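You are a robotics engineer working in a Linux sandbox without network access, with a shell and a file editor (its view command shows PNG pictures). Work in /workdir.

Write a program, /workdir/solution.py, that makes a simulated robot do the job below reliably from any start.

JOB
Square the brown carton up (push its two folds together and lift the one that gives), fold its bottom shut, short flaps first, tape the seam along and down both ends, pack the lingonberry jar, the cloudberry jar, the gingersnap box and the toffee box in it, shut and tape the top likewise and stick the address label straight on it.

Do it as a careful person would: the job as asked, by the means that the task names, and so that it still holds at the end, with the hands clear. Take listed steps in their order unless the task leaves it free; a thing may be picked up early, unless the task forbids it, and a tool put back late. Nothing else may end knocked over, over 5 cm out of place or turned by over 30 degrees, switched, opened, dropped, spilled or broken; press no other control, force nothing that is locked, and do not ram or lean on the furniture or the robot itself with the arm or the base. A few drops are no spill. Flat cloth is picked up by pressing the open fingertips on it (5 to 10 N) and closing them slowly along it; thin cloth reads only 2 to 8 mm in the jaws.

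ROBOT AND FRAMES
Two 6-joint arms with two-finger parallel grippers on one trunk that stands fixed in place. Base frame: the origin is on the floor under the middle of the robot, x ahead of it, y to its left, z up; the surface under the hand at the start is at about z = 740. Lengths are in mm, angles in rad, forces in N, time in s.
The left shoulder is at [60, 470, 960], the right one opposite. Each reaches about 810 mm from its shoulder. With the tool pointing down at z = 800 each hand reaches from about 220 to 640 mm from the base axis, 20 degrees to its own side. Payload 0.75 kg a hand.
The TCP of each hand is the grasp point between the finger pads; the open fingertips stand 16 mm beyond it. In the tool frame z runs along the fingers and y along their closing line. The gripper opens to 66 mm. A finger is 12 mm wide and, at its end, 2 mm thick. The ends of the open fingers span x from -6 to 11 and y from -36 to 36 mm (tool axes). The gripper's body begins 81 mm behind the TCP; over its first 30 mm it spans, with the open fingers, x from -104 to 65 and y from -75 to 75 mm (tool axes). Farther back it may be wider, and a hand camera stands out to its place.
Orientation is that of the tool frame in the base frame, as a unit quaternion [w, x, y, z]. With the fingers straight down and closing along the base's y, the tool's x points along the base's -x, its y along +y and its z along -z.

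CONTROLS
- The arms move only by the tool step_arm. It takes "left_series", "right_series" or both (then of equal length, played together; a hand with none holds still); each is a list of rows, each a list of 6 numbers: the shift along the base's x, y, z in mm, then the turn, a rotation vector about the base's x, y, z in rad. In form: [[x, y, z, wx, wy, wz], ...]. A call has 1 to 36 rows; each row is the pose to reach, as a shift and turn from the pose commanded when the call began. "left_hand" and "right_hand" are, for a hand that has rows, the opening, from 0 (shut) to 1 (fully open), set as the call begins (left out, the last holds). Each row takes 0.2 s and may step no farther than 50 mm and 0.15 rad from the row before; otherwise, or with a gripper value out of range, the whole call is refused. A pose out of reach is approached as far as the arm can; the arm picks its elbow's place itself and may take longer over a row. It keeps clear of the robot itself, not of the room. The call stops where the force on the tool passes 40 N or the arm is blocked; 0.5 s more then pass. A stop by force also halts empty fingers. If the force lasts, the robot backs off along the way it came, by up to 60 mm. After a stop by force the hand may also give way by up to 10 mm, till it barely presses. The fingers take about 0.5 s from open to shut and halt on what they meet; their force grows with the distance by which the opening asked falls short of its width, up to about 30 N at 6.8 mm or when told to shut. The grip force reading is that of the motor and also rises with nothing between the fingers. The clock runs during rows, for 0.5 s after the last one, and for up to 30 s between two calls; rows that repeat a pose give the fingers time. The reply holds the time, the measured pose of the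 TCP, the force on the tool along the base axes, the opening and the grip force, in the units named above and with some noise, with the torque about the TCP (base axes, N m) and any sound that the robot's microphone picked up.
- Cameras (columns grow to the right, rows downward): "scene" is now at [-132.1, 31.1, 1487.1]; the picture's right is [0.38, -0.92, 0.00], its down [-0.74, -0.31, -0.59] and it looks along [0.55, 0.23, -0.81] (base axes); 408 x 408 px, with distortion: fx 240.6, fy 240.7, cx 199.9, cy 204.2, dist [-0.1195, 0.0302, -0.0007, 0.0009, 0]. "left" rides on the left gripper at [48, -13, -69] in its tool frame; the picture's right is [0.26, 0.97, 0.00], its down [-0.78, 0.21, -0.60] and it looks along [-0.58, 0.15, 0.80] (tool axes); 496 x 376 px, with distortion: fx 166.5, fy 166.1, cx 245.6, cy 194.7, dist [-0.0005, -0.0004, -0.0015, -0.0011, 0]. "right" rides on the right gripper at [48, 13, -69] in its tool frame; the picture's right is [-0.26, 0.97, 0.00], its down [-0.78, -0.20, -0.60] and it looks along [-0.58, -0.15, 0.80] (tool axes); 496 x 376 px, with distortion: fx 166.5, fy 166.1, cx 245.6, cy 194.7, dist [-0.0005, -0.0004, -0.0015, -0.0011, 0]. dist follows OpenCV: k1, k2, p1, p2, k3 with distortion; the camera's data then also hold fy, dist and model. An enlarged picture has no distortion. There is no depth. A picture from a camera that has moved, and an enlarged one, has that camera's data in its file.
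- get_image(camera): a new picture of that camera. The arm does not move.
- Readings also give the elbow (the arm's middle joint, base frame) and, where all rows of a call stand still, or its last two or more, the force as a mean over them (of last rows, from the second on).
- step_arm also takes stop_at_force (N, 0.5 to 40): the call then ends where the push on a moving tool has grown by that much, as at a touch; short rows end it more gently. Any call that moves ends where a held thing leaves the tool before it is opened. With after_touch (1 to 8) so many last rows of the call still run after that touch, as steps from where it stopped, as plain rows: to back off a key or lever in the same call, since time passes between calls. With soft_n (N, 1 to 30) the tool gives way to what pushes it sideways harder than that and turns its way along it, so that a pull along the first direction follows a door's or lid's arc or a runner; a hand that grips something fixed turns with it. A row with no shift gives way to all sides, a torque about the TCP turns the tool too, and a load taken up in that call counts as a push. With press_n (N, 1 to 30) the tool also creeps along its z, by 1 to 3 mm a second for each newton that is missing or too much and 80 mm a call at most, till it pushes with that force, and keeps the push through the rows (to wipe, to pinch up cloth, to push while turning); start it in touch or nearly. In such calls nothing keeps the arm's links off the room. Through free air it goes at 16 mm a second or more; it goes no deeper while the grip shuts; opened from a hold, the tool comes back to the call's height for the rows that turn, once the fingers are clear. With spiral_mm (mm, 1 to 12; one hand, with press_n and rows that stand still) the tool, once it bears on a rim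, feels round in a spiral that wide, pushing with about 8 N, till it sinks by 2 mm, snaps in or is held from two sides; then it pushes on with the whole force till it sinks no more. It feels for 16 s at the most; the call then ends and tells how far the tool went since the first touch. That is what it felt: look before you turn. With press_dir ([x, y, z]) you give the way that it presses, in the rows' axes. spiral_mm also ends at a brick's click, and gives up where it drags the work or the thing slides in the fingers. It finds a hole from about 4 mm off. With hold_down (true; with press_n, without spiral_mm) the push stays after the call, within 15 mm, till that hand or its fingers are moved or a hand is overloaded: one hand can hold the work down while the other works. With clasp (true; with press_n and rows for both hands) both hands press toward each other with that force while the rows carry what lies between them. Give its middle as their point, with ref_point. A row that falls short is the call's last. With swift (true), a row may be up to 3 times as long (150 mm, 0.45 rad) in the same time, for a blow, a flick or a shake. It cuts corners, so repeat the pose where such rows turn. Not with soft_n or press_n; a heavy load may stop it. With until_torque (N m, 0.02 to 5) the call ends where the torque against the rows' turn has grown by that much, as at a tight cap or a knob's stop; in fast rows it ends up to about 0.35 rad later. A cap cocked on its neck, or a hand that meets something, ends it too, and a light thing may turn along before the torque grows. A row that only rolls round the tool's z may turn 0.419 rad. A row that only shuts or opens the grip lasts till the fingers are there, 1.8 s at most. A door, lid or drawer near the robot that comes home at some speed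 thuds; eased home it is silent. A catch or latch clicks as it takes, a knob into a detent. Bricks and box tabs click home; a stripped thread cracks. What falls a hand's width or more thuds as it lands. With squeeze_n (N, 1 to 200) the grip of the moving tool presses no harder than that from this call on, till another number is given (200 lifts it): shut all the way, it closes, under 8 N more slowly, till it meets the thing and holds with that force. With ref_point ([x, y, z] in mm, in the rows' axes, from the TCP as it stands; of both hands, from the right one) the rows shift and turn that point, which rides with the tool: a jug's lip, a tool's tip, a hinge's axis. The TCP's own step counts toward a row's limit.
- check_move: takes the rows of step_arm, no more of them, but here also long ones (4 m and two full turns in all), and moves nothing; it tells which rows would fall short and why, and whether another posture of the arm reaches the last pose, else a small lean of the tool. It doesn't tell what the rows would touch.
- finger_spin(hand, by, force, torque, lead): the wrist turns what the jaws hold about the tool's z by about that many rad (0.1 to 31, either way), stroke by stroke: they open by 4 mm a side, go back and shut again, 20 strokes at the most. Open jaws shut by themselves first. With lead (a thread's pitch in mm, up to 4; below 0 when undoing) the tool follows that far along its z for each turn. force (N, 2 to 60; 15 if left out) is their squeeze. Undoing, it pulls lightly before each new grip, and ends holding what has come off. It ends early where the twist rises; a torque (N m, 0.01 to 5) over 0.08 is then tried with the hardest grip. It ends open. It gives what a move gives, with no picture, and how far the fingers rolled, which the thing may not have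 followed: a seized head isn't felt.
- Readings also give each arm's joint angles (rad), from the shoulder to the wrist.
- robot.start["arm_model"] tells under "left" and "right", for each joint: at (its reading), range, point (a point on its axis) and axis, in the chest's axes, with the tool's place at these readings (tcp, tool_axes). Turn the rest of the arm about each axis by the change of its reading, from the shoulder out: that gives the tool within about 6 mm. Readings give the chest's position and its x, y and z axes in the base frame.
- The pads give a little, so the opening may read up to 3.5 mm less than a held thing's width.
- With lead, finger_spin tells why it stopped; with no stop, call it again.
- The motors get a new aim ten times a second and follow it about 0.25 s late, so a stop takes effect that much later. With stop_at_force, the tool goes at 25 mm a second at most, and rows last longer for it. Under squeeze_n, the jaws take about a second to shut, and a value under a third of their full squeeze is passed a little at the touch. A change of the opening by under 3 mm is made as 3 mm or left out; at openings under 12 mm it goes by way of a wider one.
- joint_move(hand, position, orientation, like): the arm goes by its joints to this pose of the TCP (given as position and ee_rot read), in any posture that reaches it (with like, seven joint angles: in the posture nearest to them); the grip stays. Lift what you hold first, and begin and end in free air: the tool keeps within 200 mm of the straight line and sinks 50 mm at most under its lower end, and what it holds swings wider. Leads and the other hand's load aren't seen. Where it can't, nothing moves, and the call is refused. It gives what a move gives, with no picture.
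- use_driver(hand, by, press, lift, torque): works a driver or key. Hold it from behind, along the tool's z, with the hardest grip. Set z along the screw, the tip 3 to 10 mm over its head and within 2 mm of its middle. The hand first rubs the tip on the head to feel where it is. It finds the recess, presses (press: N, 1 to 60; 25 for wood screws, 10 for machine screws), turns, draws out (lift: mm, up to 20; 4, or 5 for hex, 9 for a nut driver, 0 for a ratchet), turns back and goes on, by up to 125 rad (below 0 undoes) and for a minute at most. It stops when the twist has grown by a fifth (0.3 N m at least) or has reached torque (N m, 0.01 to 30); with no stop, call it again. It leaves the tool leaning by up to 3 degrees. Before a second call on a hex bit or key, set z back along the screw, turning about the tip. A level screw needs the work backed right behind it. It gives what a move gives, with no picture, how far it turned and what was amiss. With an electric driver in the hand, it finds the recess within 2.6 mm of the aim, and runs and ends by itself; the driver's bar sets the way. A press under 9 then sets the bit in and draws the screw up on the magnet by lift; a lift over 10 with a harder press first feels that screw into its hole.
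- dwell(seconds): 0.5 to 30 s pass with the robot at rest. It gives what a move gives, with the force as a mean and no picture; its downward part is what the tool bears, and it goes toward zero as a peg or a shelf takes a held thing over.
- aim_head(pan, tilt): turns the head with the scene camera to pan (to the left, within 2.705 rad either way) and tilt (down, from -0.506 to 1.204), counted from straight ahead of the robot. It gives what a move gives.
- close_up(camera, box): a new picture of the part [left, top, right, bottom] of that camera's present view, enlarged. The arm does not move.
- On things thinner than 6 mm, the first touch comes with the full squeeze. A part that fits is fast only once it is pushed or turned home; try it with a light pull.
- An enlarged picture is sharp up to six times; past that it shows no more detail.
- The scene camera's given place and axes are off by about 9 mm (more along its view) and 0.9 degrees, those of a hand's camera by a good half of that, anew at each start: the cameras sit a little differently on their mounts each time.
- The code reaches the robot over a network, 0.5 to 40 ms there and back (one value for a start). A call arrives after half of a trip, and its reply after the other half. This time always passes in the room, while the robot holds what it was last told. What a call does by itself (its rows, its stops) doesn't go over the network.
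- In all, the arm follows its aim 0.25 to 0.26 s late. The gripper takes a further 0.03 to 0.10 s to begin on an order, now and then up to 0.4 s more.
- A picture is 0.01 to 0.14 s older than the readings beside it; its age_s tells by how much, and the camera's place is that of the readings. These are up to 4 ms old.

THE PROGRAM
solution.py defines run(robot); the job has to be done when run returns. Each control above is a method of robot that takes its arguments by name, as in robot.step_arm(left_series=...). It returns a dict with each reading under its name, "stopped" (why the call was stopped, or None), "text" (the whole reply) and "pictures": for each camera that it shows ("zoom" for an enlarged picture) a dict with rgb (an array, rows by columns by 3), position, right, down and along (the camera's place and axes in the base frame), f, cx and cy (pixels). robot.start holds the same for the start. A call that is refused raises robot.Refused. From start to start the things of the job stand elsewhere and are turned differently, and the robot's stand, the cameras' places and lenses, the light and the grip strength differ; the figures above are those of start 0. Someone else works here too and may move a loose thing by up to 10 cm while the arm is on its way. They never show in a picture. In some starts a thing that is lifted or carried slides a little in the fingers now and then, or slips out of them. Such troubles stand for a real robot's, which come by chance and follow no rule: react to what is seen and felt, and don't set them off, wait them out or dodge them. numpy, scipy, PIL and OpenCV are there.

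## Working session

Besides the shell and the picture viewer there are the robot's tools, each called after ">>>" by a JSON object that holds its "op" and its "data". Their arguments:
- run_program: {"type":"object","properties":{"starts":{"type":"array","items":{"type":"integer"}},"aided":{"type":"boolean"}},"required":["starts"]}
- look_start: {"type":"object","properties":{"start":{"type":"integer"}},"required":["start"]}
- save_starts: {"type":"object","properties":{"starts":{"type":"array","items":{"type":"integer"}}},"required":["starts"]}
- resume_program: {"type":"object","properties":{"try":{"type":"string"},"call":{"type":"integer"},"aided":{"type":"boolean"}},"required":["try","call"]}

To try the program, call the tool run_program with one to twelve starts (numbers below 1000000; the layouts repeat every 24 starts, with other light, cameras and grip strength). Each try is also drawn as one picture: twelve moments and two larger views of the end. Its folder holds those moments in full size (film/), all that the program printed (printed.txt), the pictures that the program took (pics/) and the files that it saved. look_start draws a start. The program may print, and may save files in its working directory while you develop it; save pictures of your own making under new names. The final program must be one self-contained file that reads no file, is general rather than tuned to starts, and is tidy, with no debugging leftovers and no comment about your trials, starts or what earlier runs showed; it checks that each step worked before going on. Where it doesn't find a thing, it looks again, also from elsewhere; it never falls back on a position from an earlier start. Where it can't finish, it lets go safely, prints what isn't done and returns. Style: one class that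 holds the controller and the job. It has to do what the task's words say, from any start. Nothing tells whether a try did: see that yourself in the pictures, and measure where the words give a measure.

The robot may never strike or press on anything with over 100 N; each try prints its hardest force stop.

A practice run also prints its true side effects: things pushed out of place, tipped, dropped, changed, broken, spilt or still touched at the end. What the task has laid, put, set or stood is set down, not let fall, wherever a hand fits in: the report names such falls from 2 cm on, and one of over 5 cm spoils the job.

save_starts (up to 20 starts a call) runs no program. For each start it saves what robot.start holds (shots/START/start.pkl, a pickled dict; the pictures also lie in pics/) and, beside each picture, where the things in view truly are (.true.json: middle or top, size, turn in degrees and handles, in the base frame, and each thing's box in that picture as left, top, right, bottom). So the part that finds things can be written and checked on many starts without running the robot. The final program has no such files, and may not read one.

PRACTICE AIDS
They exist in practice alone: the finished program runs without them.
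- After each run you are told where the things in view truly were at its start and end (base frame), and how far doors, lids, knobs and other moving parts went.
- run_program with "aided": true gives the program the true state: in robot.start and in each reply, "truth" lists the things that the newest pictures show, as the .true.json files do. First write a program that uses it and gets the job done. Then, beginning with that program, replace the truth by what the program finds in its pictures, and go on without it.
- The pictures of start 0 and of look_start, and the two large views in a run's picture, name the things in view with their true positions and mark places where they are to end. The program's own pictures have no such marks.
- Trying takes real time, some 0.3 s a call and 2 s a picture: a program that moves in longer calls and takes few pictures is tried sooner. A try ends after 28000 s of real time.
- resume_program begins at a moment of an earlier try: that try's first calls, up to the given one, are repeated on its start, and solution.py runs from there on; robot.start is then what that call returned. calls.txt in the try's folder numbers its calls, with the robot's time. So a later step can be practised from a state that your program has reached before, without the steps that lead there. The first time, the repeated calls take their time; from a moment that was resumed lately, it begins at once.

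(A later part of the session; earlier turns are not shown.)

>>> {"op": "run_program", "data": {"starts": [132,134,135,136,137,127], "aided": true}}

```text
start 132: the program ran to its end; ended at 198 s after 109 calls; force stops 0; side effects: none; picture: runs/081_start132/film.png
truly, at the start (base frame, mm): brown carton middle [307.0, -49.0, 742.0], turned -79.0 degrees; lingonberry jar middle [232.0, 338.0, 781.0], turned 84.0 degrees; brown carton inside top [263.0, -58.0, 813.0], turned -79.0 degrees; cloudberry jar middle [244.0, 447.0, 781.0], turned 84.0 degrees; gingersnap box middle [318.0, 328.0, 768.0], turned 84.0 degrees; toffee box middle [331.0, 438.0, 765.0], turned 84.0 degrees; address label middle [446.0, 340.0, 815.0], turned -113.0 degrees; brown carton left wall middle [301.0, -20.0, 748.0], turned to 2.0 degrees (shut 90.0, open 0.0); brown carton left bottom flap middle [220.0, -35.0, 748.0], turned to 0.0 degrees (shut 90.0, open 0.0); brown carton left top flap middle [382.0, -4.0, 748.0], turned to 0.0 degrees (shut 90.0, open 0.0); brown carton front bottom flap middle [222.0, -66.0, 742.0], turned to 0.0 degrees (shut 90.0, open 0.0); brown carton front top flap middle [392.0, -33.0, 742.0], turned to 0.0 degrees (shut 90.0, open 0.0); brown carton back wall middle [333.0, -187.0, 751.0], turned to 178.0 degrees (shut 90.0, open 0.0); brown carton back bottom flap middle [248.0, -203.0, 751.0], turned to 0.0 degrees (shut 90.0, open 0.0); brown carton back top flap middle [418.0, -171.0, 751.0], turned to 0.0 degrees (shut 90.0, open 0.0); label feeder middle [470.0, 330.0, 777.0], turned -113.0 degrees
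truly, at the end (base frame, mm): brown carton middle [432.0, -151.0, 742.0], turned -98.0 degrees; lingonberry jar middle [232.0, 338.0, 781.0], turned 84.0 degrees; brown carton inside top [388.0, -145.0, 813.0], turned -98.0 degrees; cloudberry jar middle [244.0, 447.0, 781.0], turned 84.0 degrees; gingersnap box middle [318.0, 328.0, 768.0], turned 84.0 degrees; toffee box middle [331.0, 438.0, 765.0], turned 84.0 degrees; address label middle [446.0, 340.0, 815.0], turned -113.0 degrees; brown carton back bottom flap middle [341.0, -179.0, 880.0], turned to -0.2 degrees (shut 90.0, open 0.0); brown carton right bottom flap middle [334.0, -261.0, 810.0], turned to 0.1 degrees (shut 90.0, open 0.0); brown carton back wall middle [427.0, -191.0, 880.0], turned to 106.5 degrees (shut 90.0, open 0.0); brown carton left bottom flap middle [361.0, -59.0, 811.0], turned to -0.0 degrees (shut 90.0, open 0.0); brown carton front bottom flap middle [346.0, -140.0, 742.0], turned to 0.2 degrees (shut 90.0, open 0.0); brown carton right wall middle [416.0, -272.0, 810.0], turned to 73.5 degrees (shut 90.0, open 0.0); brown carton left wall middle [443.0, -70.0, 811.0], turned to 73.5 degrees (shut 90.0, open 0.0); brown carton back top flap middle [512.0, -202.0, 880.0], turned to 0.0 degrees (shut 90.0, open 0.0); blue tape gun middle [340.0, -376.0, 769.0], turned 15.0 degrees
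truly, parts that move: brown carton left wall turns from 90 (shut) to 0 (open) degrees: 2 at the start, 2 to 135 on the way, 73.5 at the end; brown carton left bottom flap turns from 90 (shut) to 0 (open) degrees: 0 at the start, 0 to 0 on the way, -0 at the end; brown carton left top flap turns from 90 (shut) to 0 (open) degrees: 0 at the start, 0 to 0 on the way, 0 at the end; brown carton front bottom flap turns from 90 (shut) to 0 (open) degrees: 0 at the start, 0 to 0.2 on the way, 0.2 at the end; brown carton front top flap turns from 90 (shut) to 0 (open) degrees: 0 at the start, 0 to 0.8 on the way, 0.8 at the end; brown carton back wall turns from 90 (shut) to 0 (open) degrees: 178 at the start, 45 to 178 on the way, 106.5 at the end; brown carton back bottom flap turns from 90 (shut) to 0 (open) degrees: 0 at the start, -0.2 to 0 on the way, -0.2 at the end; brown carton back top flap turns from 90 (shut) to 0 (open) degrees: 0 at the start, 0 to 0 on the way, 0 at the end
EXC Failed('the right arm does not get through') [('<lambda>', 2214), ('stand_up', 1507), ('carry', 1483), ('begin', 1359), ('travel', 819)]

start 134: the program ran to its end; ended at 311 s after 173 calls; force stops 0; side effects: parcel back bottom is still touched; parcel front bottom is still touched; parcel gun is still touched; picture: runs/081_start134/film.png
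truly, at the start (base frame, mm): brown carton middle [413.0, -78.0, 742.0], turned -80.0 degrees; lingonberry jar middle [403.0, 296.0, 781.0], turned -87.0 degrees; brown carton inside top [369.0, -85.0, 813.0], turned -80.0 degrees; cloudberry jar middle [409.0, 186.0, 781.0], turned -87.0 degrees; gingersnap box middle [317.0, 292.0, 768.0], turned -87.0 degrees; toffee box middle [322.0, 182.0, 765.0], turned -87.0 degrees; address label middle [529.0, 271.0, 815.0], turned -111.0 degrees; brown carton left bottom flap middle [327.0, -62.0, 748.0], turned to 0.0 degrees (shut 90.0, open 0.0); brown carton left wall middle [408.0, -48.0, 748.0], turned to 2.0 degrees (shut 90.0, open 0.0); brown carton front bottom flap middle [328.0, -92.0, 742.0], turned to 0.0 degrees (shut 90.0, open 0.0); brown carton left top flap middle [490.0, -35.0, 748.0], turned to 0.0 degrees (shut 90.0, open 0.0); preserve board middle [364.0, 239.0, 744.0], turned -87.0 degrees; brown carton front top flap middle [499.0, -64.0, 742.0], turned to 0.0 degrees (shut 90.0, open 0.0); brown carton back bottom flap middle [352.0, -230.0, 751.0], turned to 0.0 degrees (shut 90.0, open 0.0); brown carton back wall middle [437.0, -216.0, 751.0], turned to 178.0 degrees (shut 90.0, open 0.0); label feeder middle [553.0, 262.0, 777.0], turned -111.0 degrees
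truly, at the end (base frame, mm): brown carton middle [258.0, -117.0, 861.0], turned -72.0 degrees; lingonberry jar middle [403.0, 296.0, 781.0], turned -87.0 degrees; brown carton inside top [326.0, -95.0, 906.0], turned -72.0 degrees; cloudberry jar middle [409.0, 186.0, 781.0], turned -87.0 degrees; gingersnap box middle [317.0, 292.0, 768.0], turned -87.0 degrees; toffee box middle [322.0, 182.0, 765.0], turned -87.0 degrees; address label middle [529.0, 271.0, 815.0], turned -111.0 degrees; brown carton front bottom flap middle [292.0, -106.0, 912.0], turned to 90.4 degrees (shut 90.0, open 0.0); brown carton back bottom flap middle [362.0, -87.0, 912.0], turned to 90.4 degrees (shut 90.0, open 0.0); brown carton left bottom flap middle [306.0, -34.0, 907.0], turned to 91.9 degrees (shut 90.0, open 0.0); blue tape gun middle [405.0, -339.0, 943.0], turned 106.0 degrees; brown carton right bottom flap middle [348.0, -159.0, 907.0], turned to 91.8 degrees (shut 90.0, open 0.0); brown carton back wall middle [396.0, -76.0, 861.0], turned to 91.3 degrees (shut 90.0, open 0.0); brown carton left wall middle [295.0, 0.0, 861.0], turned to 88.7 degrees (shut 90.0, open 0.0); brown carton right wall middle [359.0, -193.0, 861.0], turned to 88.7 degrees (shut 90.0, open 0.0); brown carton front top flap middle [260.0, -117.0, 775.0], turned to 2.5 degrees (shut 90.0, open 0.0)
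truly, parts that move: brown carton left bottom flap turns from 90 (shut) to 0 (open) degrees: 0 at the start, 0 to 156.8 on the way, 91.9 at the end; brown carton left wall turns from 90 (shut) to 0 (open) degrees: 2 at the start, 2 to 135 on the way, 88.7 at the end; brown carton front bottom flap turns from 90 (shut) to 0 (open) degrees: 0 at the start, -0.8 to 90.4 on the way, 90.4 at the end; brown carton left top flap turns from 90 (shut) to 0 (open) degrees: 0 at the start, 0 to 0 on the way, 0 at the end; brown carton front top flap turns from 90 (shut) to 0 (open) degrees: 0 at the start, -0.2 to 2.5 on the way, 2.5 at the end; brown carton back bottom flap turns from 90 (shut) to 0 (open) degrees: 0 at the start, -1.5 to 90.4 on the way, 90.4 at the end; brown carton back wall turns from 90 (shut) to 0 (open) degrees: 178 at the start, 45 to 178 on the way, 91.3 at the end; brown carton back top flap turns from 90 (shut) to 0 (open) degrees: 0 at the start, 0 to 2.5 on the way, 0.7 at the end
EXC Failed('the right hand cannot reach [ 378. -249. 1122.]') [('tape', 1663), ('guide', 1613), ('work', 1363), ('follow', 417), ('trace', 412)]

start 135: the program ran to its end; ended at 468 s after 244 calls; force stops 0; side effects: none; picture: runs/081_start135/film.png
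truly, at the start (base frame, mm): brown carton middle [337.0, -141.0, 742.0], turned -82.0 degrees; lingonberry jar middle [389.0, 210.0, 781.0], turned -84.0 degrees; brown carton inside top [293.0, -147.0, 813.0], turned -82.0 degrees; cloudberry jar middle [401.0, 101.0, 781.0], turned -84.0 degrees; gingersnap box middle [303.0, 201.0, 768.0], turned -84.0 degrees; toffee box middle [315.0, 91.0, 765.0], turned -84.0 degrees; address label middle [519.0, 170.0, 815.0], turned -92.0 degrees; brown carton left wall middle [333.0, -111.0, 748.0], turned to 2.0 degrees (shut 90.0, open 0.0); brown carton left bottom flap middle [251.0, -122.0, 748.0], turned to 0.0 degrees (shut 90.0, open 0.0); brown carton front bottom flap middle [252.0, -153.0, 742.0], turned to 0.0 degrees (shut 90.0, open 0.0); brown carton left top flap middle [415.0, -100.0, 748.0], turned to 0.0 degrees (shut 90.0, open 0.0); brown carton front top flap middle [423.0, -129.0, 742.0], turned to 0.0 degrees (shut 90.0, open 0.0); brown carton back wall middle [356.0, -280.0, 751.0], turned to 178.0 degrees (shut 90.0, open 0.0); brown carton back bottom flap middle [270.0, -291.0, 751.0], turned to 0.0 degrees (shut 90.0, open 0.0); brown carton back top flap middle [442.0, -268.0, 751.0], turned to 0.0 degrees (shut 90.0, open 0.0); preserve board middle [353.0, 151.0, 744.0], turned -84.0 degrees
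truly, at the end (base frame, mm): brown carton middle [339.0, -168.0, 861.0], turned -71.0 degrees; lingonberry jar middle [389.0, 210.0, 781.0], turned -84.0 degrees; brown carton inside top [407.0, -145.0, 906.0], turned -71.0 degrees; cloudberry jar middle [401.0, 101.0, 781.0], turned -84.0 degrees; gingersnap box middle [303.0, 201.0, 768.0], turned -84.0 degrees; toffee box middle [315.0, 91.0, 765.0], turned -84.0 degrees; address label middle [519.0, 170.0, 815.0], turned -92.0 degrees; blue tape gun middle [405.0, -465.0, 769.0], turned 10.0 degrees; brown carton right bottom flap middle [429.0, -208.0, 907.0], turned to 91.9 degrees (shut 90.0, open 0.0); brown carton right wall middle [440.0, -242.0, 861.0], turned to 89.1 degrees (shut 90.0, open 0.0); brown carton front bottom flap middle [373.0, -156.0, 912.0], turned to 90.4 degrees (shut 90.0, open 0.0); brown carton right top flap middle [440.0, -242.0, 779.0], turned to -0.0 degrees (shut 90.0, open 0.0); brown carton back bottom flap middle [442.0, -135.0, 912.0], turned to 90.4 degrees (shut 90.0, open 0.0)
truly, parts that move: brown carton left wall turns from 90 (shut) to 0 (open) degrees: 2 at the start, 2 to 135.1 on the way, 89.1 at the end; brown carton left bottom flap turns from 90 (shut) to 0 (open) degrees: 0 at the start, 0 to 156.8 on the way, 91.8 at the end; brown carton front bottom flap turns from 90 (shut) to 0 (open) degrees: 0 at the start, 0 to 90.5 on the way, 90.4 at the end; brown carton left top flap turns from 90 (shut) to 0 (open) degrees: 0 at the start, 0 to 0 on the way, 0 at the end; brown carton front top flap turns from 90 (shut) to 0 (open) degrees: 0 at the start, -0.2 to 2.4 on the way, 1 at the end; brown carton back wall turns from 90 (shut) to 0 (open) degrees: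 178 at the start, 45 to 178 on the way, 90.9 at the end; brown carton back bottom flap turns from 90 (shut) to 0 (open) degrees: 0 at the start, -1.3 to 90.6 on the way, 90.4 at the end; brown carton back top flap turns from 90 (shut) to 0 (open) degrees: 0 at the start, -0.2 to 2.7 on the way, 1.2 at the end
EXC Failed('the right arm finds no free way') [('carry', 1483), ('begin', 1359), ('travel', 814), ('free_way', 2047), ('free_way', 731)]

start 136: the program ran to its end; ended at 420 s after 202 calls; force stops 0; side effects: parcel front bottom is still touched; parcel gun is still touched; parcel back bottom is still touched; picture: runs/081_start136/film.png
truly, at the start (base frame, mm): brown carton middle [347.0, -224.0, 742.0], turned -119.0 degrees; lingonberry jar middle [326.0, 111.0, 781.0], turned -89.0 degrees; brown carton inside top [308.0, -203.0, 813.0], turned -119.0 degrees; cloudberry jar middle [329.0, 1.0, 781.0], turned -89.0 degrees; gingersnap box middle [239.0, 109.0, 768.0], turned -89.0 degrees; toffee box middle [242.0, -1.0, 765.0], turned -89.0 degrees; address label middle [474.0, 16.0, 815.0], turned -78.0 degrees; brown carton back top flap middle [355.0, -389.0, 751.0], turned to 0.0 degrees (shut 90.0, open 0.0); brown carton front top flap middle [423.0, -266.0, 742.0], turned to 0.0 degrees (shut 90.0, open 0.0); brown carton left top flap middle [434.0, -238.0, 748.0], turned to 0.0 degrees (shut 90.0, open 0.0); brown carton back wall middle [280.0, -347.0, 751.0], turned to 178.0 degrees (shut 90.0, open 0.0); brown carton left wall middle [362.0, -198.0, 748.0], turned to 2.0 degrees (shut 90.0, open 0.0); parcel leaflet middle [705.0, -279.0, 873.0], turned -94.0 degrees; preserve board middle [286.0,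 55.0, 744.0], turned -89.0 degrees; brown carton back bottom flap middle [204.0, -305.0, 751.0], turned to 0.0 degrees (shut 90.0, open 0.0); brown carton front bottom flap middle [271.0, -183.0, 742.0], turned to 0.0 degrees (shut 90.0, open 0.0)
truly, at the end (base frame, mm): brown carton middle [240.0, -192.0, 861.0], turned -76.0 degrees; lingonberry jar middle [326.0, 111.0, 781.0], turned -89.0 degrees; brown carton inside top [310.0, -174.0, 906.0], turned -76.0 degrees; cloudberry jar middle [329.0, 1.0, 781.0], turned -89.0 degrees; gingersnap box middle [239.0, 109.0, 768.0], turned -89.0 degrees; toffee box middle [242.0, -1.0, 765.0], turned -89.0 degrees; address label middle [474.0, 16.0, 815.0], turned -78.0 degrees; brown carton front bottom flap middle [275.0, -183.0, 912.0], turned to 90.5 degrees (shut 90.0, open 0.0); brown carton left bottom flap middle [293.0, -109.0, 907.0], turned to 91.8 degrees (shut 90.0, open 0.0); blue tape gun middle [359.0, -394.0, 938.0], turned 104.0 degrees; brown carton back bottom flap middle [378.0, -154.0, 948.0], turned to 0.3 degrees (shut 90.0, open 0.0); brown carton right bottom flap middle [325.0, -237.0, 906.0], turned to 93.0 degrees (shut 90.0, open 0.0); brown carton back wall middle [379.0, -154.0, 861.0], turned to 88.9 degrees (shut 90.0, open 0.0); brown carton left wall middle [284.0, -74.0, 861.0], turned to 91.1 degrees (shut 90.0, open 0.0); brown carton right wall middle [335.0, -272.0, 861.0], turned to 91.1 degrees (shut 90.0, open 0.0); brown carton front top flap middle [241.0, -192.0, 775.0], turned to 1.2 degrees (shut 90.0, open 0.0)
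truly, parts that move: brown carton back top flap turns from 90 (shut) to 0 (open) degrees: 0 at the start, -0.2 to 9.1 on the way, -0.2 at the end; brown carton front top flap turns from 90 (shut) to 0 (open) degrees: 0 at the start, 0 to 1.9 on the way, 1.2 at the end; brown carton left top flap turns from 90 (shut) to 0 (open) degrees: 0 at the start, -0.3 to 3.1 on the way, 0.8 at the end; brown carton back wall turns from 90 (shut) to 0 (open) degrees: 178 at the start, 45 to 178 on the way, 88.9 at the end; brown carton left wall turns from 90 (shut) to 0 (open) degrees: 2 at the start, 2 to 135.1 on the way, 91.1 at the end; brown carton back bottom flap turns from 90 (shut) to 0 (open) degrees: 0 at the start, -2.3 to 2.5 on the way, 0.3 at the end; brown carton front bottom flap turns from 90 (shut) to 0 (open) degrees: 0 at the start, -1.3 to 90.6 on the way, 90.5 at the end; brown carton left bottom flap turns from 90 (shut) to 0 (open) degrees: 0 at the start, 0 to 155.2 on the way, 91.8 at the end
EXC Failed('the tape does not take') [('run', 2191), ('run', 2217), ('tape_end', 1685), ('tape', 1661), ('stick', 1626)]

start 137: the program ran to its end; ended at 353 s after 184 calls; force stops 1, the hardest at 40 N; side effects: parcel gun is still touched; picture: runs/081_start137/film.png
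truly, at the start (base frame, mm): brown carton middle [320.0, -175.0, 742.0], turned -73.0 degrees; lingonberry jar middle [326.0, 196.0, 781.0], turned -87.0 degrees; brown carton inside top [277.0, -189.0, 813.0], turned -73.0 degrees; cloudberry jar middle [331.0, 87.0, 781.0], turned -87.0 degrees; gingersnap box middle [239.0, 192.0, 768.0], turned -87.0 degrees; toffee box middle [244.0, 83.0, 765.0], turned -87.0 degrees; address label middle [446.0, 111.0, 815.0], turned -115.0 degrees; brown carton left wall middle [311.0, -147.0, 748.0], turned to 2.0 degrees (shut 90.0, open 0.0); brown carton left top flap middle [389.0, -122.0, 748.0], turned to 0.0 degrees (shut 90.0, open 0.0); brown carton front top flap middle [402.0, -150.0, 742.0], turned to 0.0 degrees (shut 90.0, open 0.0); brown carton left bottom flap middle [232.0, -171.0, 748.0], turned to 0.0 degrees (shut 90.0, open 0.0); brown carton front bottom flap middle [237.0, -201.0, 742.0], turned to 0.0 degrees (shut 90.0, open 0.0); brown carton back wall middle [362.0, -309.0, 751.0], turned to 178.0 degrees (shut 90.0, open 0.0); brown carton back top flap middle [444.0, -283.0, 751.0], turned to 0.0 degrees (shut 90.0, open 0.0); preserve board middle [286.0, 140.0, 744.0], turned -87.0 degrees; brown carton back bottom flap middle [279.0, -335.0, 751.0], turned to 0.0 degrees (shut 90.0, open 0.0)
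truly, at the end (base frame, mm): brown carton middle [406.0, -128.0, 861.0], turned -55.0 degrees; lingonberry jar middle [326.0, 196.0, 781.0], turned -87.0 degrees; brown carton inside top [465.0, -87.0, 906.0], turned -55.0 degrees; cloudberry jar middle [331.0, 87.0, 781.0], turned -87.0 degrees; gingersnap box middle [239.0, 192.0, 768.0], turned -87.0 degrees; toffee box middle [244.0, 83.0, 765.0], turned -87.0 degrees; address label middle [446.0, 111.0, 815.0], turned -115.0 degrees; blue tape gun middle [354.0, -555.0, 935.0], turned 16.0 degrees; yellow t-shirt middle [557.0, -769.0, 781.0], its own corners (two of the hem, then the upper outer ends) [[561.0, -833.0, 745.0], [561.0, -780.0, 745.0], [661.0, -748.0, 745.0], [482.0, -826.0, 745.0]], the middle of its top edge [569.0, -703.0, 746.0], 18% lying open; washing tub middle [570.0, -777.0, 775.0], turned 0.0 degrees
truly, parts that move: brown carton left wall turns from 90 (shut) to 0 (open) degrees: 2 at the start, 2 to 135.1 on the way, 87.2 at the end; brown carton left top flap turns from 90 (shut) to 0 (open) degrees: 0 at the start, 0 to 0 on the way, 0 at the end; brown carton front top flap turns from 90 (shut) to 0 (open) degrees: 0 at the start, -1.1 to 4.3 on the way, -1.1 at the end; brown carton left bottom flap turns from 90 (shut) to 0 (open) degrees: 0 at the start, 0 to 156.8 on the way, 93.7 at the end; brown carton front bottom flap turns from 90 (shut) to 0 (open) degrees: 0 at the start, 0 to 11 on the way, 1.5 at the end; brown carton back wall turns from 90 (shut) to 0 (open) degrees: 178 at the start, 45 to 178 on the way, 92.8 at the end; brown carton back top flap turns from 90 (shut) to 0 (open) degrees: 0 at the start, 0 to 2.2 on the way, 0.8 at the end; brown carton back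 bottom flap turns from 90 (shut) to 0 (open) degrees: 0 at the start, -1.6 to 90.4 on the way, 52.7 at the end
EXC Failed('there is no room to tape the right end') [('run', 2191), ('run', 2217), ('tape_end', 1685), ('tape', 1654), ('pick', 1353)]

start 127: the program ran to its end; ended at 322 s after 154 calls; force stops 0; side effects: parcel gun is still touched; picture: runs/081_start127/film.png
truly, at the start (base frame, mm): brown carton middle [352.0, -208.0, 742.0], turned -103.0 degrees; lingonberry jar middle [360.0, 133.0, 781.0], turned -94.0 degrees; brown carton inside top [309.0, -198.0, 813.0], turned -103.0 degrees; cloudberry jar middle [352.0, 23.0, 781.0], turned -94.0 degrees; gingersnap box middle [273.0, 139.0, 768.0], turned -94.0 degrees; toffee box middle [265.0, 29.0, 765.0], turned -94.0 degrees; address label middle [467.0, 62.0, 815.0], turned -88.0 degrees; preserve board middle [314.0, 81.0, 744.0], turned -94.0 degrees; label feeder middle [493.0, 63.0, 777.0], turned -88.0 degrees; brown carton left bottom flap middle [278.0, -161.0, 748.0], turned to 0.0 degrees (shut 90.0, open 0.0); brown carton left wall middle [359.0, -179.0, 748.0], turned to 2.0 degrees (shut 90.0, open 0.0); brown carton front bottom flap middle [268.0, -189.0, 742.0], turned to 0.0 degrees (shut 90.0, open 0.0); brown carton left top flap middle [439.0, -196.0, 748.0], turned to 0.0 degrees (shut 90.0, open 0.0); brown carton front top flap middle [437.0, -227.0, 742.0], turned to 0.0 degrees (shut 90.0, open 0.0); brown carton back bottom flap middle [238.0, -326.0, 751.0], turned to 0.0 degrees (shut 90.0, open 0.0); brown carton back wall middle [322.0, -344.0, 751.0], turned to 178.0 degrees (shut 90.0, open 0.0)
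truly, at the end (base frame, mm): brown carton middle [304.0, -233.0, 742.0], turned -69.0 degrees; lingonberry jar middle [360.0, 133.0, 781.0], turned -94.0 degrees; brown carton inside top [262.0, -249.0, 813.0], turned -69.0 degrees; cloudberry jar middle [352.0, 23.0, 781.0], turned -94.0 degrees; gingersnap box middle [273.0, 139.0, 768.0], turned -94.0 degrees; toffee box middle [265.0, 29.0, 765.0], turned -94.0 degrees; address label middle [467.0, 62.0, 815.0], turned -88.0 degrees; blue tape gun middle [382.0, -582.0, 938.0], turned 9.0 degrees; brown carton back bottom flap middle [227.0, -270.0, 877.0], turned to 13.1 degrees (shut 90.0, open 0.0); yellow t-shirt middle [607.0, -769.0, 781.0], its own corners (two of the hem, then the upper outer ends) [[611.0, -833.0, 745.0], [611.0, -780.0, 745.0], [710.0, -749.0, 745.0], [531.0, -826.0, 745.0]], the middle of its top edge [618.0, -704.0, 746.0], 18% lying open; brown carton back wall middle [306.0, -239.0, 885.0], turned to 92.8 degrees (shut 90.0, open 0.0); washing tub middle [620.0, -777.0, 775.0], turned 0.0 degrees; brown carton front bottom flap middle [236.0, -259.0, 770.0], turned to 51.9 degrees (shut 90.0, open 0.0); brown carton back top flap middle [387.0, -208.0, 886.0], turned to -0.9 degrees (shut 90.0, open 0.0); brown carton left bottom flap middle [238.0, -191.0, 812.0], turned to 90.9 degrees (shut 90.0, open 0.0)
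truly, parts that move: brown carton left bottom flap turns from 90 (shut) to 0 (open) degrees: 0 at the start, 0 to 155.9 on the way, 90.9 at the end; brown carton left wall turns from 90 (shut) to 0 (open) degrees: 2 at the start, 2 to 135.1 on the way, 87.2 at the end; brown carton front bottom flap turns from 90 (shut) to 0 (open) degrees: 0 at the start, -0.4 to 90.5 on the way, 51.9 at the end; brown carton left top flap turns from 90 (shut) to 0 (open) degrees: 0 at the start, 0 to 0 on the way, 0 at the end; brown carton front top flap turns from 90 (shut) to 0 (open) degrees: 0 at the start, 0 to 19.5 on the way, 6.6 at the end; brown carton back bottom flap turns from 90 (shut) to 0 (open) degrees: 0 at the start, -1.8 to 34.6 on the way, 13.1 at the end; brown carton back wall turns from 90 (shut) to 0 (open) degrees: 178 at the start, 45 to 178 on the way, 92.8 at the end; brown carton back top flap turns from 90 (shut) to 0 (open) degrees: 0 at the start, -6.5 to 8.3 on the way, -0.9 at the end
EXC TypeError("unsupported operand type(s) for -: 'NoneType' and 'int'") [('pick', 1350), ('choose', 717), ('first_end_ways', 1096), ('at_seam', 1018), ('outline', 947)]
```

```bash
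cd /workdir/dev; cat lg.sh; for s in 132 134; do echo == $s; W=200 ./lg.sh $s | tail -32; done
```

```text
#!/bin/bash
# lg.sh [start] [pattern to drop]: log of the newest run
d=$(ls -d /workdir/runs/*_start${1:-*} | tail -1); echo $d; grep -v "^left \(30\|None\)\|^right \(30\|None\)" $d/log.txt | cut -c1-${W:-190}
== 132
ties [9, 9] miss 0.24 [  4.  -3.   5. -14.  18. -17.] [-9. -0. -2. 29. 24. 64.]
missing []
gauge [ 0.6 -0.1 -2.5] [-0.4 -1.3 -0.   1.1 11.  -1.1 -0.1  1.6  0.4  0. ]
46 67s carton [307.4 -48.3] -78 tilt 0 lean 2.0 [0. 0. 0. 0.]
saved cal at call 46
saved cal at call 46
== cal done, cpu 0
squaring place 6 [330.  -26.9 740. ] -90.0 45
  here -12 None
drag the carton {'left': (-40, 70, 0), 'right': (160, 70, 0)} 24
   level 0.7 -1.5
60 104s carton [331.2 -33. ] -87 tilt 0 lean 2.0 [0. 0. 0. 0.]
  here 2 45
square the carton up {'left': (0, 62, 0), 'right': (-25, 55, 38)} 2
   level 0.5 -1.4
   dwell [-104.7    5.6] [233.7   5.8] 340.2 F -20 29 2.2 fold z 9
   up [-101.7    5.4] [215.   79.1] 326.7 F -16 8 34.1 fold z 113
93 over 152s ([318.5, -156.2, 753.0], np.float64(-95.4), 6) baBF=0 baTF=0 baW=45 leBF=0 leTF=0 leW=135 riBF=0 riTF=0 riW=135
    lag [-5.  -8.3 12.8] [-4.   1.  -4.7]
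   over 146 [  0.  12. -12.] [ -5. -16.  13.]
101 169s carton [ 322.6 -160.1] -92 tilt 0 lean 82.7 [0. 0. 0. 0.]
saved sq at call 101
== sq done, cpu 13
working place 16 [ 340. -100.  740.] -65.0
push the carton (75, 90) 32
  by 107.39999999999998
106 191s carton [ 433.5 -149. ] -97 tilt 0 lean 73.5 [0. 0. 0. 0.]
carry the carton 8 -6
  >> 107 right hand out of reach, approached as far as the arm can: row 23 (row 23: the arm would meet the robot's body; short by 24.0 mm and 0.017 rad)
  >> 108 right hand out of reach, approached as far as the arm can: row 1 (row 1: the arm would meet the robot's body; short by 24.0 mm and 0.0 rad)
  >> 109 right hand out of reach, approached as far as the arm can: row 1 (row 1: the arm would meet the robot's body; short by 22.0 mm and 0.0 rad)
EXC Failed('the right arm does not get through') [('<lambda>', 2214), ('stand_up', 1507), ('carry', 1483), ('begin', 1359), ('travel', 819)]
== 134
95 over 145s ([426.1, -127.9, 792.0], np.float64(-64.8), 30) baTF=0 baW=45 frTF=0 leBF=0 leTF=0 leW=135 riBF=0 riTF=0 riW=135
    lag [ 2.4 -6.2 14.1] [-9.7 14.2  0.3]
   over 146 [-7. 13. -6.] [ -3. -14.   5.]
100 156s carton [ 428. -131.] -67 tilt 0 lean 86.0 [0. 0. 0. 0.]
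saved sq at call 100
== sq done, cpu 6
working place 23 [ 340. -100.  740.] -65.0
carry the carton 8 5
110 188s carton [ 328.3 -131.8] -68 tilt 90 lean 85.3 [0.1 0.  0.5 0. ]
carry the carton 0 36
121 208s carton [336.  -99.8] -66 tilt 90 lean 85.1 [0.1 0.  0.4 0. ]
saved st at call 121
== st done, cpu 9
fold the short flaps {'left': (0,), 'right': (0,)} 40
130 228s carton [335.2 -98.1] -67 tilt 90 lean 87.7 [-0.8 92.  -1.1 92. ]
fold a long flap ('left', -1, 0, 50) 30
135 held 236s ([265.1, -123.7, 862.0], np.float64(-66.8), 90) baBF=0 baTF=0 baW=92 frBF=0 frTF=1 leBF=92 leTF=0 leW=87 riBF=91
    lag [ 0.6 -0.5  0.3] [ 0.5 -1.3 -0.1]
fold the other long flap (0, 50) 30
145 259s carton [ 329.1 -103.9] -73 tilt 90 lean 88.7 [53.  91.8 40.  91.9]
saved bot at call 145
== bot done, cpu 1
147 gun [395.0, -423.5, 769.0] -0.8 0
take the tape gun (-6, 1) 10
tape the right end (-55, (-12, 0, 0, 45)) 27
163 303s carton [ 325.2 -100.9] -73 tilt 90 lean 88.7 [90.4 91.8 90.4 91.9]
167  grasp: roller [139.3  35.  125.4] turn [ -0.2 -45.6   0.6] q [  5.  10. 158. -12. -78.  57.] w 21.8
   stick -3 4.1 heard: rip
170 stuck aim [111.5  -1.  136.2] read [115.6   3.5 136.6] true [114.9   4.  130.6] phi -54 side -1 | cart [-0.3 -1. ] -73 90 [90.4 90.4]
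   deeper (126, -55) -12
173 wall aim [102.5  -3.4 168.2] read [110.    1.6 165.8] true [113.7   2.1 148.5] phi -49 side -1 | cart [-1.3 -0.7] -73 90 [90.4 90.4]
EXC Failed('the right hand cannot reach [ 378. -249. 1122.]') [('tape', 1663), ('guide', 1613), ('work', 1363), ('follow', 417), ('trace', 412)]
```

```bash
cd /workdir/dev; for s in 135 136 137 127; do echo == $s; W=170 ./lg.sh $s | grep -v "^saved\|^==\|lag \[\|level\|^ties\|^missing\|^gauge\|   up \|dwell" | tail -n +2 | tail -42; done
```

```text
== 135
carry the carton 8 9
97 193s carton [ 340.5 -123.6] -66 tilt 90 lean 85.8 [1.1 0.3 0.5 1.4]
fold the short flaps {'left': (0,), 'right': (0,)} 40
106 213s carton [ 339.5 -122.3] -66 tilt 90 lean 87.9 [ 0.3 91.6  0.1 92. ]
fold a long flap ('left', -1, 0, 50) 30
111 held 221s ([270.1, -150.7, 862.0], np.float64(-65.5), 90) baBF=0 baTF=0 baW=92 frBF=0 frTF=1 leBF=91 leW=87 riBF=91 riTF=0
fold the other long flap (0, 50) 30
121 244s carton [ 332.7 -126.7] -70 tilt 90 lean 89.0 [53.  91.5 39.9 91.9]
123 gun [407.1, -477.0, 769.0] -2.5 0
take the tape gun (12, -1) 14
tape the right end (-55, (-12, 0, 0, 45)) 27
141 288s carton [ 329.3 -122.4] -68 tilt 90 lean 89.0 [90.4 91.5 90.4 91.8]
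145  grasp: roller [182.1  32.7  -1.4] turn [-0.  -2.3  0.2] q [ -3.  12. 154. -24. -77.  61.] w 22.0
   stick -9 8.6 heard: rip
150 stuck aim [105.5  -4.4 136.2] read [114.1   0.7 135.2] true [115.5   2.5 133.4] phi -53 side -1 | cart [-0.9  0.4] -68 90 [90.4 90.4]
152 wall aim [100.5  -4.9 168.2] read [107.7  -1.  164.6] true [115.5   3.8 149.1] phi -48 side -1 | cart [-0.9  0.4] -68 90 [90.4 90.4]
   stick -6 7.4 heard: rip
160 top aim [ 20.  -9. 172.] read [ 18.8   0.2 187.2] true [ 14.7   4.7 186.3] phi -2 side -4 | cart [-2.2 -0.2] -68 90 [90.5 90.4]
169 end aim [-95.   -8.2 172. ] read [-93.5  -0.3 186.8] true [-95.   -4.7 185.6] phi 11 side -0 | cart [-3.2  0.2] -68 90 [90.5 90.3]
171 326s carton [ 328.3 -119.4] -68 tilt 90 lean 89.0 [90.5 91.9 90.3 92.6]
last end 23.388754861628566 74 (10, 35, -30, 45)
   stick -9 5.1 heard: rip
181 stuck aim [-105.5   -0.4  160.2] read [-110.6    0.1  159.3] true [-115.8   -5.4  148.1] phi 69 side -0 | cart [ 0.9 -1. ] -70 90 [90.5 90.5]
   deeper (-168.0, 74) -18
   deeper (-168.0, 74) -22
   deeper (-168.0, 74) -26
186 down aim [-88.5   1.2 126.2] read [-96.5   0.3 124.7] true [-117.1   -4.1   91.7] phi 61 side -0 | cart [ 0.8 -1. ] -70 90 [90.5 90.6]
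  >> 191 heard: snap
195  grasp: roller [173.6  69.   -5.1] turn [-0.  -0.4 11.2] q [  92.   48.   44.   89.  -73. -161.] w 24.5
put the tape gun back (0, -1) 12
203  grasp: roller [182.6  35.    4.1] turn [-0.  -3.   0.7] q [-31.  14. 120.  49.  86. 118.] w 22.0
211 gun [402.2, -466.9, 769.0] 9.5 0
213 403s carton [ 327.7 -120.5] -70 tilt 90 lean 89.1 [90.5 93.6 90.5 92.4]
turn the carton over {'left': (30, 24), 'right': (90, 33)} 16
   clasp lost 7
239 450s carton [ 323.  -175.9] -72 tilt 90 lean 89.1 [90.4 92.2 90.4 91.9]
working place 17 [ 420. -100.  740.] -65.0
push the carton (75, 90) 32
  by 137.0088973943681
244 468s carton [ 407.3 -147.6] -72 tilt 90 lean 89.1 [90.4 91.9 90.4 91.8]
carry the carton 0 27
EXC Failed('the right arm finds no free way') [('carry', 1483), ('begin', 1359), ('travel', 814), ('free_way', 2047), ('free_way', 731)]
== 136
46 64s carton [ 343.2 -222.1] -119 tilt 0 lean 2.0 [0. 0. 0. 0.]
squaring place -2 [ 342.2 -214.4  740. ] -100.0 45
  here -12 None
drag the carton {'left': (-40, 45, 50), 'right': (160, 55, 50)} -2
66 138s carton [ 338.2 -210.1] -101 tilt 0 lean 2.0 [0. 0. 0. 0.]
  here -3 45
square the carton up {'left': (0, 66, 0), 'right': (0, 55, 0)} -3
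105 over 194s ([325.2, -289.1, 759.0], np.float64(-103.0), 10) baBF=0 baTF=0 baW=45 leBF=0 leTF=0 leW=135 riBF=0 riTF=0 riW=135
   over 146 [-8. 31. -3.] [ -8. -19.  22.]
113 211s carton [ 321.1 -304.1] -101 tilt 0 lean 86.1 [0. 0. 0. 0.]
working place 4 [ 360. -160.  740.] -65.0
push the carton (75, -90) 19
  by 138.89999999999998
120 259s carton [ 457.1 -327.1] -101 tilt 0 lean 85.0 [0. 0. 0. 0.]
carry the carton 8 9
130 283s carton [ 329.3 -327. ] -101 tilt 90 lean 84.7 [ 0.2  0.   0.  -0. ]
carry the carton 0 40
140 302s carton [ 366.2 -159.1] -65 tilt 90 lean 84.3 [ 0.2  0.  -1.  -0. ]
fold the short flaps {'left': (0,), 'right': (0,)} 25
149 322s carton [ 365.4 -158.3] -65 tilt 90 lean 87.7 [-1.3 93.3 -1.5 91. ]
fold a long flap ('left', -1, 0, 40) 23
154 held 330s ([298.2, -187.1, 864.0], np.float64(-65.0), 90) baBF=0 baTF=0 baW=92 frBF=0 frTF=1 leBF=90 leTF=0 leW=87 riBF=93
fold the other long flap (0, 50) 28
164 354s carton [ 306.1 -176.7] -76 tilt 90 lean 92.5 [53.  93.   1.5 91. ]
166 gun [366.0, -683.1, 769.0] 8.0 0
take the tape gun (0, -1) 22
tape the right end (-45, (-12, 0, 0, 45)) 11
182 401s carton [ 306.5 -173.3] -76 tilt 90 lean 91.1 [90.5 93.   0.6 91.5]
186  grasp: roller [183.1  30.6  -3.5] turn [ 0.  -1.7 -0.2] q [-15.  -5. 166. -31. -74.  54.] w 21.8
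EXC Failed('the tape does not take') [('run', 2191), ('run', 2217), ('tape_end', 1685), ('tape', 1661), ('stick', 1626)]
== 137
46 66s carton [ 314.  -176.2] -73 tilt 0 lean 2.0 [0. 0. 0. 0.]
squaring place 9 [ 326.1 -177.4  740. ] -70.0 45
  here -4 45
drag the carton {'right': (80, 70, 0)} 40
59 99s carton [ 321.1 -174.3] -73 tilt 0 lean 2.0 [0. 0. 0. 0.]
  here -4 45
drag the carton {'right': (80, 70, 0)} 40
72 120s carton [ 324.1 -175.3] -73 tilt 0 lean 2.0 [0. 0. 0. 0.]
  here -4 45
drag the carton {'right': (80, 70, 0)} 40
85 141s carton [ 328.1 -174.3] -73 tilt 0 lean 2.0 [0. 0. 0. 0.]
square the carton up {'left': (25, 62, 38), 'right': (0, 62, 0)} -4
STOP 115 stopped in row 4 (left hand): the force on the tool passed its limit at 40 N (the readings
117 over 184s ([371.9, -225.5, 770.0], np.float64(-67.2), 16) baBF=0 baTF=0 baW=45 frBF=0 leBF=3 leTF=0 leW=134 riBF=0 riW=134
   over 146 [-0. -1. -2.] [ 3. -1.  2.]
122 195s carton [ 365.8 -228.5] -68 tilt 0 lean 87.8 [0. 0. 0. 0.]
working place 13 [ 420. -100.  740.] -65.0
push the carton (75, 90) 36
  by 94.19999999999999
127 235s carton [ 448.  -181.8] -77 tilt 0 lean 75.0 [0. 0. 0. 0.]
carry the carton 8 4
139 261s carton [ 331.4 -187.1] -77 tilt 90 lean 77.3 [0.9 0.  1.3 1.4]
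carry the carton 1 0
150 282s carton [ 419.7 -100.8] -65 tilt 90 lean 77.7 [0.9 0.  1.4 1.4]
fold the short flaps {'left': (0,), 'right': (0,)} 26
159 303s carton [418.8 -99.7] -67 tilt 90 lean 87.2 [ 0.4 95.9  0.  95.7]
fold a long flap ('left', 1, 0, 40) 23
164 held 311s ([350.3, -125.4, 861.0], np.float64(-67.2), 89) baBF=0 baTF=0 baW=92 frBF=0 frTF=1 leBF=95 leTF=0 leW=87 riBF=95
fold the other long flap (12, 50) 40
174 334s carton [461.1 -91.5] -55 tilt 90 lean 87.2 [ 1.5 91.2 52.7 93.7]
176 gun [348.5, -566.4, 769.0] 18.8 0
take the tape gun (0, -1) 27
tape the right end (-55, (-12, 0, 0, 45)) -10
EXC Failed('there is no room to tape the right end') [('run', 2191), ('run', 2217), ('tape_end', 1685), ('tape', 1654), ('pick', 1353)]
== 127
46 65s carton [ 351.9 -209.6] -104 tilt 0 lean 2.0 [0. 0. 0. 0.]
squaring place 7 [ 330.  -207.6  740. ] -90.0 45
  here -4 45
drag the carton {'left': (-40, 45, 50), 'right': (160, 70, 0)} 7
59 106s carton [ 336.  -198.4] -92 tilt 0 lean 2.0 [0. 0. 0. 0.]
  here 5 45
square the carton up {'left': (-25, 66, 38), 'right': (-25, 62, 0)} 5
85 over 151s ([367.3, -255.7, 770.0], np.float64(-85.7), 17) baBF=0 baTF=0 baW=45 frBF=0 leBF=1 leTF=0 leW=135 riBF=3 riW=135
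   over 146 [-6. 34. -3.] [ -6. -21.  25.]
93 168s carton [ 364.3 -255.7] -84 tilt 0 lean 87.7 [0. 0. 0. 0.]
working place 5 [ 360. -160.  740.] -65.0
push the carton (75, 90) 40
  by 95.69999999999999
98 208s carton [ 455.5 -243.8] -84 tilt 0 lean 86.5 [0. 0. 0. 0.]
carry the carton 8 9
110 234s carton [ 329.2 -242.7] -84 tilt 90 lean 86.6 [0.1 1.5 0.3 1.4]
carry the carton 0 40
121 253s carton [ 363.4 -162.5] -66 tilt 90 lean 86.3 [ 0.1  1.4 -0.1  1.3]
fold the short flaps {'left': (0,), 'right': (0,)} 40
130 273s carton [ 362.3 -163.2] -66 tilt 90 lean 88.4 [ 0.1 89.6 -0.1 91.4]
fold a long flap ('left', -1, 0, 40) 23
135 held 281s ([295.1, -190.9, 862.0], np.float64(-65.7), 90) baBF=0 baTF=0 baW=91 frBF=0 frTF=1 leBF=91 leTF=0 leW=88 riBF=89
fold the other long flap (0, 50) 36
145 304s carton [ 303.6 -234. ] -70 tilt 0 lean 87.2 [0. 0. 0. 0.]
147 gun [375.4, -585.9, 769.0] 8.3 0
take the tape gun (0, -1) 27
EXC TypeError("unsupported operand type(s) for -: 'NoneType' and 'int'") [('pick', 1350), ('choose', 717), ('first_end_ways', 1096), ('at_seam', 1018), ('outline', 947)]
```

```bash
cd /workdir/dev; cat tr.py; d=$(ls -d ../runs/081_start135); sed -n 218,238p $d/calls.txt | cut -c1-150; python3 tr.py 135 lr 219 234
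```

```text
"""tr.py START hand from to: trace of the newest run"""
import sys,glob,pickle
from c0_geom import *
np.set_printoptions(precision=1, suppress=True, linewidth=170)
d=sorted(glob.glob('/workdir/runs/*_start%s*'%sys.argv[1]))[-1]
for e in pickle.load(open(d+'/trace.pkl','rb')):
    if int(sys.argv[3])<=e['n']<=int(sys.argv[4]) and e['name']!='get_image':
        o=[]
        for h in [h for h in HANDS if h[0] in sys.argv[2]]:
            a=e[h]; p,R=forward(h,a['q']); pa,Ra=forward(h,a['aim']); f=e['floor']; tip=p+R@TOE
            o+=[f[1].T@(tip-f[0]),'lag',f[1].T@(pa+Ra@TOE-tip),'F',(f[1].T@a['F']).round().astype(int)]
            if 'q' in sys.argv[2]: o+=['dq',((a['aim']-a['q'])*1000).round().astype(int),np.degrees(a['q']).round().astype(int)]
        print(e['n'],*o,'STOP' if e['stop'] else '')
218 421.6 s step_arm
219 422.5 s step_arm
220 423.9 s step_arm
221 425.2 s step_arm
222 426.9 s step_arm
223 428.5 s step_arm
224 429.4 s step_arm
225 430.8 s step_arm
226 432.1 s step_arm
227 433.4 s step_arm
228 434.8 s step_arm
229 436.5 s step_arm
230 438.0 s step_arm
231 439.0 s step_arm
232 440.3 s joint_move
233 443.5 s step_arm
234 446.0 s step_arm
235 447.4 s joint_move
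236 450.5 s step_arm
237 450.5 s get_image
238 450.6 s close_up
219 [-125.4  -23.1  177.6] lag [-0.1 -0.9 -0.6] F [3 2 6] [125.  -24.8 175.8] lag [0.5 0.8 1.2] F [1 2 4] 
220 [-125.5  -25.5  137.5] lag [ 0.   1.5 -0.5] F [3 0 4] [126.  -22.2 138.8] lag [-0.5 -1.8 -1.8] F [-1 -6  6] 
221 [-125.7  -23.2  135.7] lag [ 0.2 -0.8  1.3] F [0 0 5] [124.6 -24.9 134.7] lag [0.9 0.9 2.3] F [3 6 3] 
222 [-126.6  -24.8  134.8] lag [1.1 0.8 2.2] F [ 8  1 -8] [123.3 -25.3 138. ] lag [ 2.2  1.3 -1. ] F [  2   5 -12] 
223 [-103.4  -24.3  136.5] lag [-0.1  0.3  0.5] F [-12   0   4] [104.5 -23.2 139. ] lag [-1.  -0.8 -2. ] F [  4   6 -12] 
224 [-100.   -23.6  132. ] lag [-3.5 -0.4  5. ] F [-23   0   4] [106.7 -16.9 139. ] lag [-3.2 -7.1 -2. ] F [ 14   5 -11] 
225 [-100.1  -21.8  137.3] lag [-3.4 -2.2  9.2] F [-14   0  -9] [106.8 -16.4 147.4] lag [-3.3 -7.6 -0.9] F [ 14   7 -13] 
226 [-83.6  -5.2 149.2] lag [-5.5 -1.5 13.8] F [-20  -1  -8] [123.1   4.4 164. ] lag [ -5.2 -11.3  -1.1] F [ 14  -4 -10] 
227 [-69.   12.3 160.6] lag [-5.7 -0.9 13.1] F [-26  -1  -1] [137.6  19.5 173.8] lag [-5.2 -8.6 -0.4] F [ 13  -2 -10] 
228 [-56.3  32.1 171.5] lag [-3.9 -2.   6.5] F [-25  -2   3] [151.   34.7 179.1] lag [-4.2 -5.3 -1.5] F [10 -2 -7] 
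229 [-38.6  47.6 176.8] lag [-7.2  1.6 -1. ] F [-14  -3   4] [157.6  50.  175.5] lag [ 3.7 -1.7 -0. ] F [ -2 -10   2] 
230 [-72.3  49.8 175.2] lag [-7.4  0.2  0.9] F [13  4 -5] [187.8  48.6 175.7] lag [ 7.4 -1.2 -0.4] F [ -6 -10   2] 
231 [-73.1  51.3 224.7] lag [ 0.8 -1.5  0.5] F [ 0  0 -7] [188.4  48.  227.2] lag [-0.6  0.6 -1.5] F [ 0 -2 -8] 
232 [-206.    19.4  244.6] lag [-1.   2.6 -1. ] F [ 0  2 -5] [ 73.5 -60.1 227.2] lag [-0.6  0.6 -1.5] F [-1 -1 -8] 
233 [-367.2  215.9  286.2] lag [-1.1 -0.2 -1. ] F [ 1  3 -4] [ 73.7 -59.7 228.4] lag [-0.8  0.2 -2.7] F [ 0  0 -6] 
234 [-725.8   83.9  334.8] lag [ 0.2 -0.1 -0.8] F [ 1  1 -6] [ 73.7 -59.4 229.5] lag [-0.8 -0.1 -3.8] F [ 0  1 -5] 
```

```bash
cd /workdir/dev; ls ../runs/081_start135/*.png | tr '\n' ' ' | sed 's#../runs/081_start135/##g'; grep -n saved ../runs/081_start135/log.txt | tr '\n' ';'; python3 mont.py L 3 408 '../runs/081_start135/s2[134]*carton.png'; cat mont.py
```

```text
film.png s046_carton.png s069_up.png s076_over.png s081_carton.png s086_carton.png s097_carton.png s106_carton.png s111_held.png s121_carton.png s123_gun.png s141_carton.png s144_grasp.png s171_carton.png s194_grasp.png s202_grasp.png s211_gun.png s213_carton.png s239_carton.png s244_carton.png 5:saved cal at call 46;6:saved cal at call 46;18:saved sq at call 81;26:saved st at call 97;35:saved bot at call 121;50:saved held175 at call 176;58:saved taped175 at call 191;64:saved tape at call 213;69:saved roll at call 239;import sys,glob
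from PIL import Image, ImageDraw
# usage: mont.py run cols size ids...
run=sorted(glob.glob('/workdir/runs/*'))[-1] if sys.argv[1]=='L' else glob.glob('/workdir/runs/%s_*'%sys.argv[1].zfill(3))[0] if '/' not in sys.argv[1] else sys.argv[1]
cols=int(sys.argv[2]); size=int(sys.argv[3])
fs=[]
for a in sys.argv[4:]:
    if a=='all': fs+=[f for f in sorted(glob.glob(run+'/pics/*.png')) if '/000_' not in f]
    elif a=='film': fs+=sorted(glob.glob(run+'/film/*.png'))
    elif '-' in a and '*' not in a:
        lo,hi=map(int,a.split('-')); fs+=[f for f in sorted(glob.glob(run+'/pics/*.png')) if lo<=int(f.split('/')[-1].split('_')[0])<=hi]
    elif a.isdigit(): fs+=sorted(glob.glob(run+'/pics/%03d_*.png'%int(a)))
    else: fs+=sorted(glob.glob(run+'/'+a))
ims=[Image.open(f).convert('RGB') for f in fs]
ims=[i.resize((size,int(i.height*size/i.width)),Image.LANCZOS) for i in ims]
rows=(len(ims)+cols-1)//cols
hs=[max(i.height for i in ims[r*cols:(r+1)*cols]) for r in range(rows)]
W=Image.new('RGB',(size*min(cols,len(ims)),sum(hs)))
for k,(i,f) in enumerate(zip(ims,fs)):
    ImageDraw.Draw(i).text((3,3),f.split('/')[-1][:-4],fill=(0,255,0))
    W.paste(i,(size*(k%cols),sum(hs[:k//cols])))
W.save('/workdir/pics/m.png'); print(W.size,len(ims))Traceback (most recent call last):
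    fh = fp.fileno()
         ^^^^^^^^^
AttributeError: '_idat' object has no attribute 'fileno'

During handling of the above exception, another exception occurred:

Traceback (most recent call last):
  File "/workdir/dev/mont.py", line 22, in <module>
    W.save('/workdir/pics/m.png'); print(W.size,len(ims))
    ~~~~~~^^^^^^^^^^^^^^^^^^^^^^^
ValueError: cannot write empty image
```

```bash
cd /workdir/dev; python3 mont.py 081_start135 3 408 's2[134]*carton.png' 2>/dev/null || python3 mont.py ../runs/081_start135 3 408 's2[134]*carton.png'
```

```text
(1224, 408) 3
```

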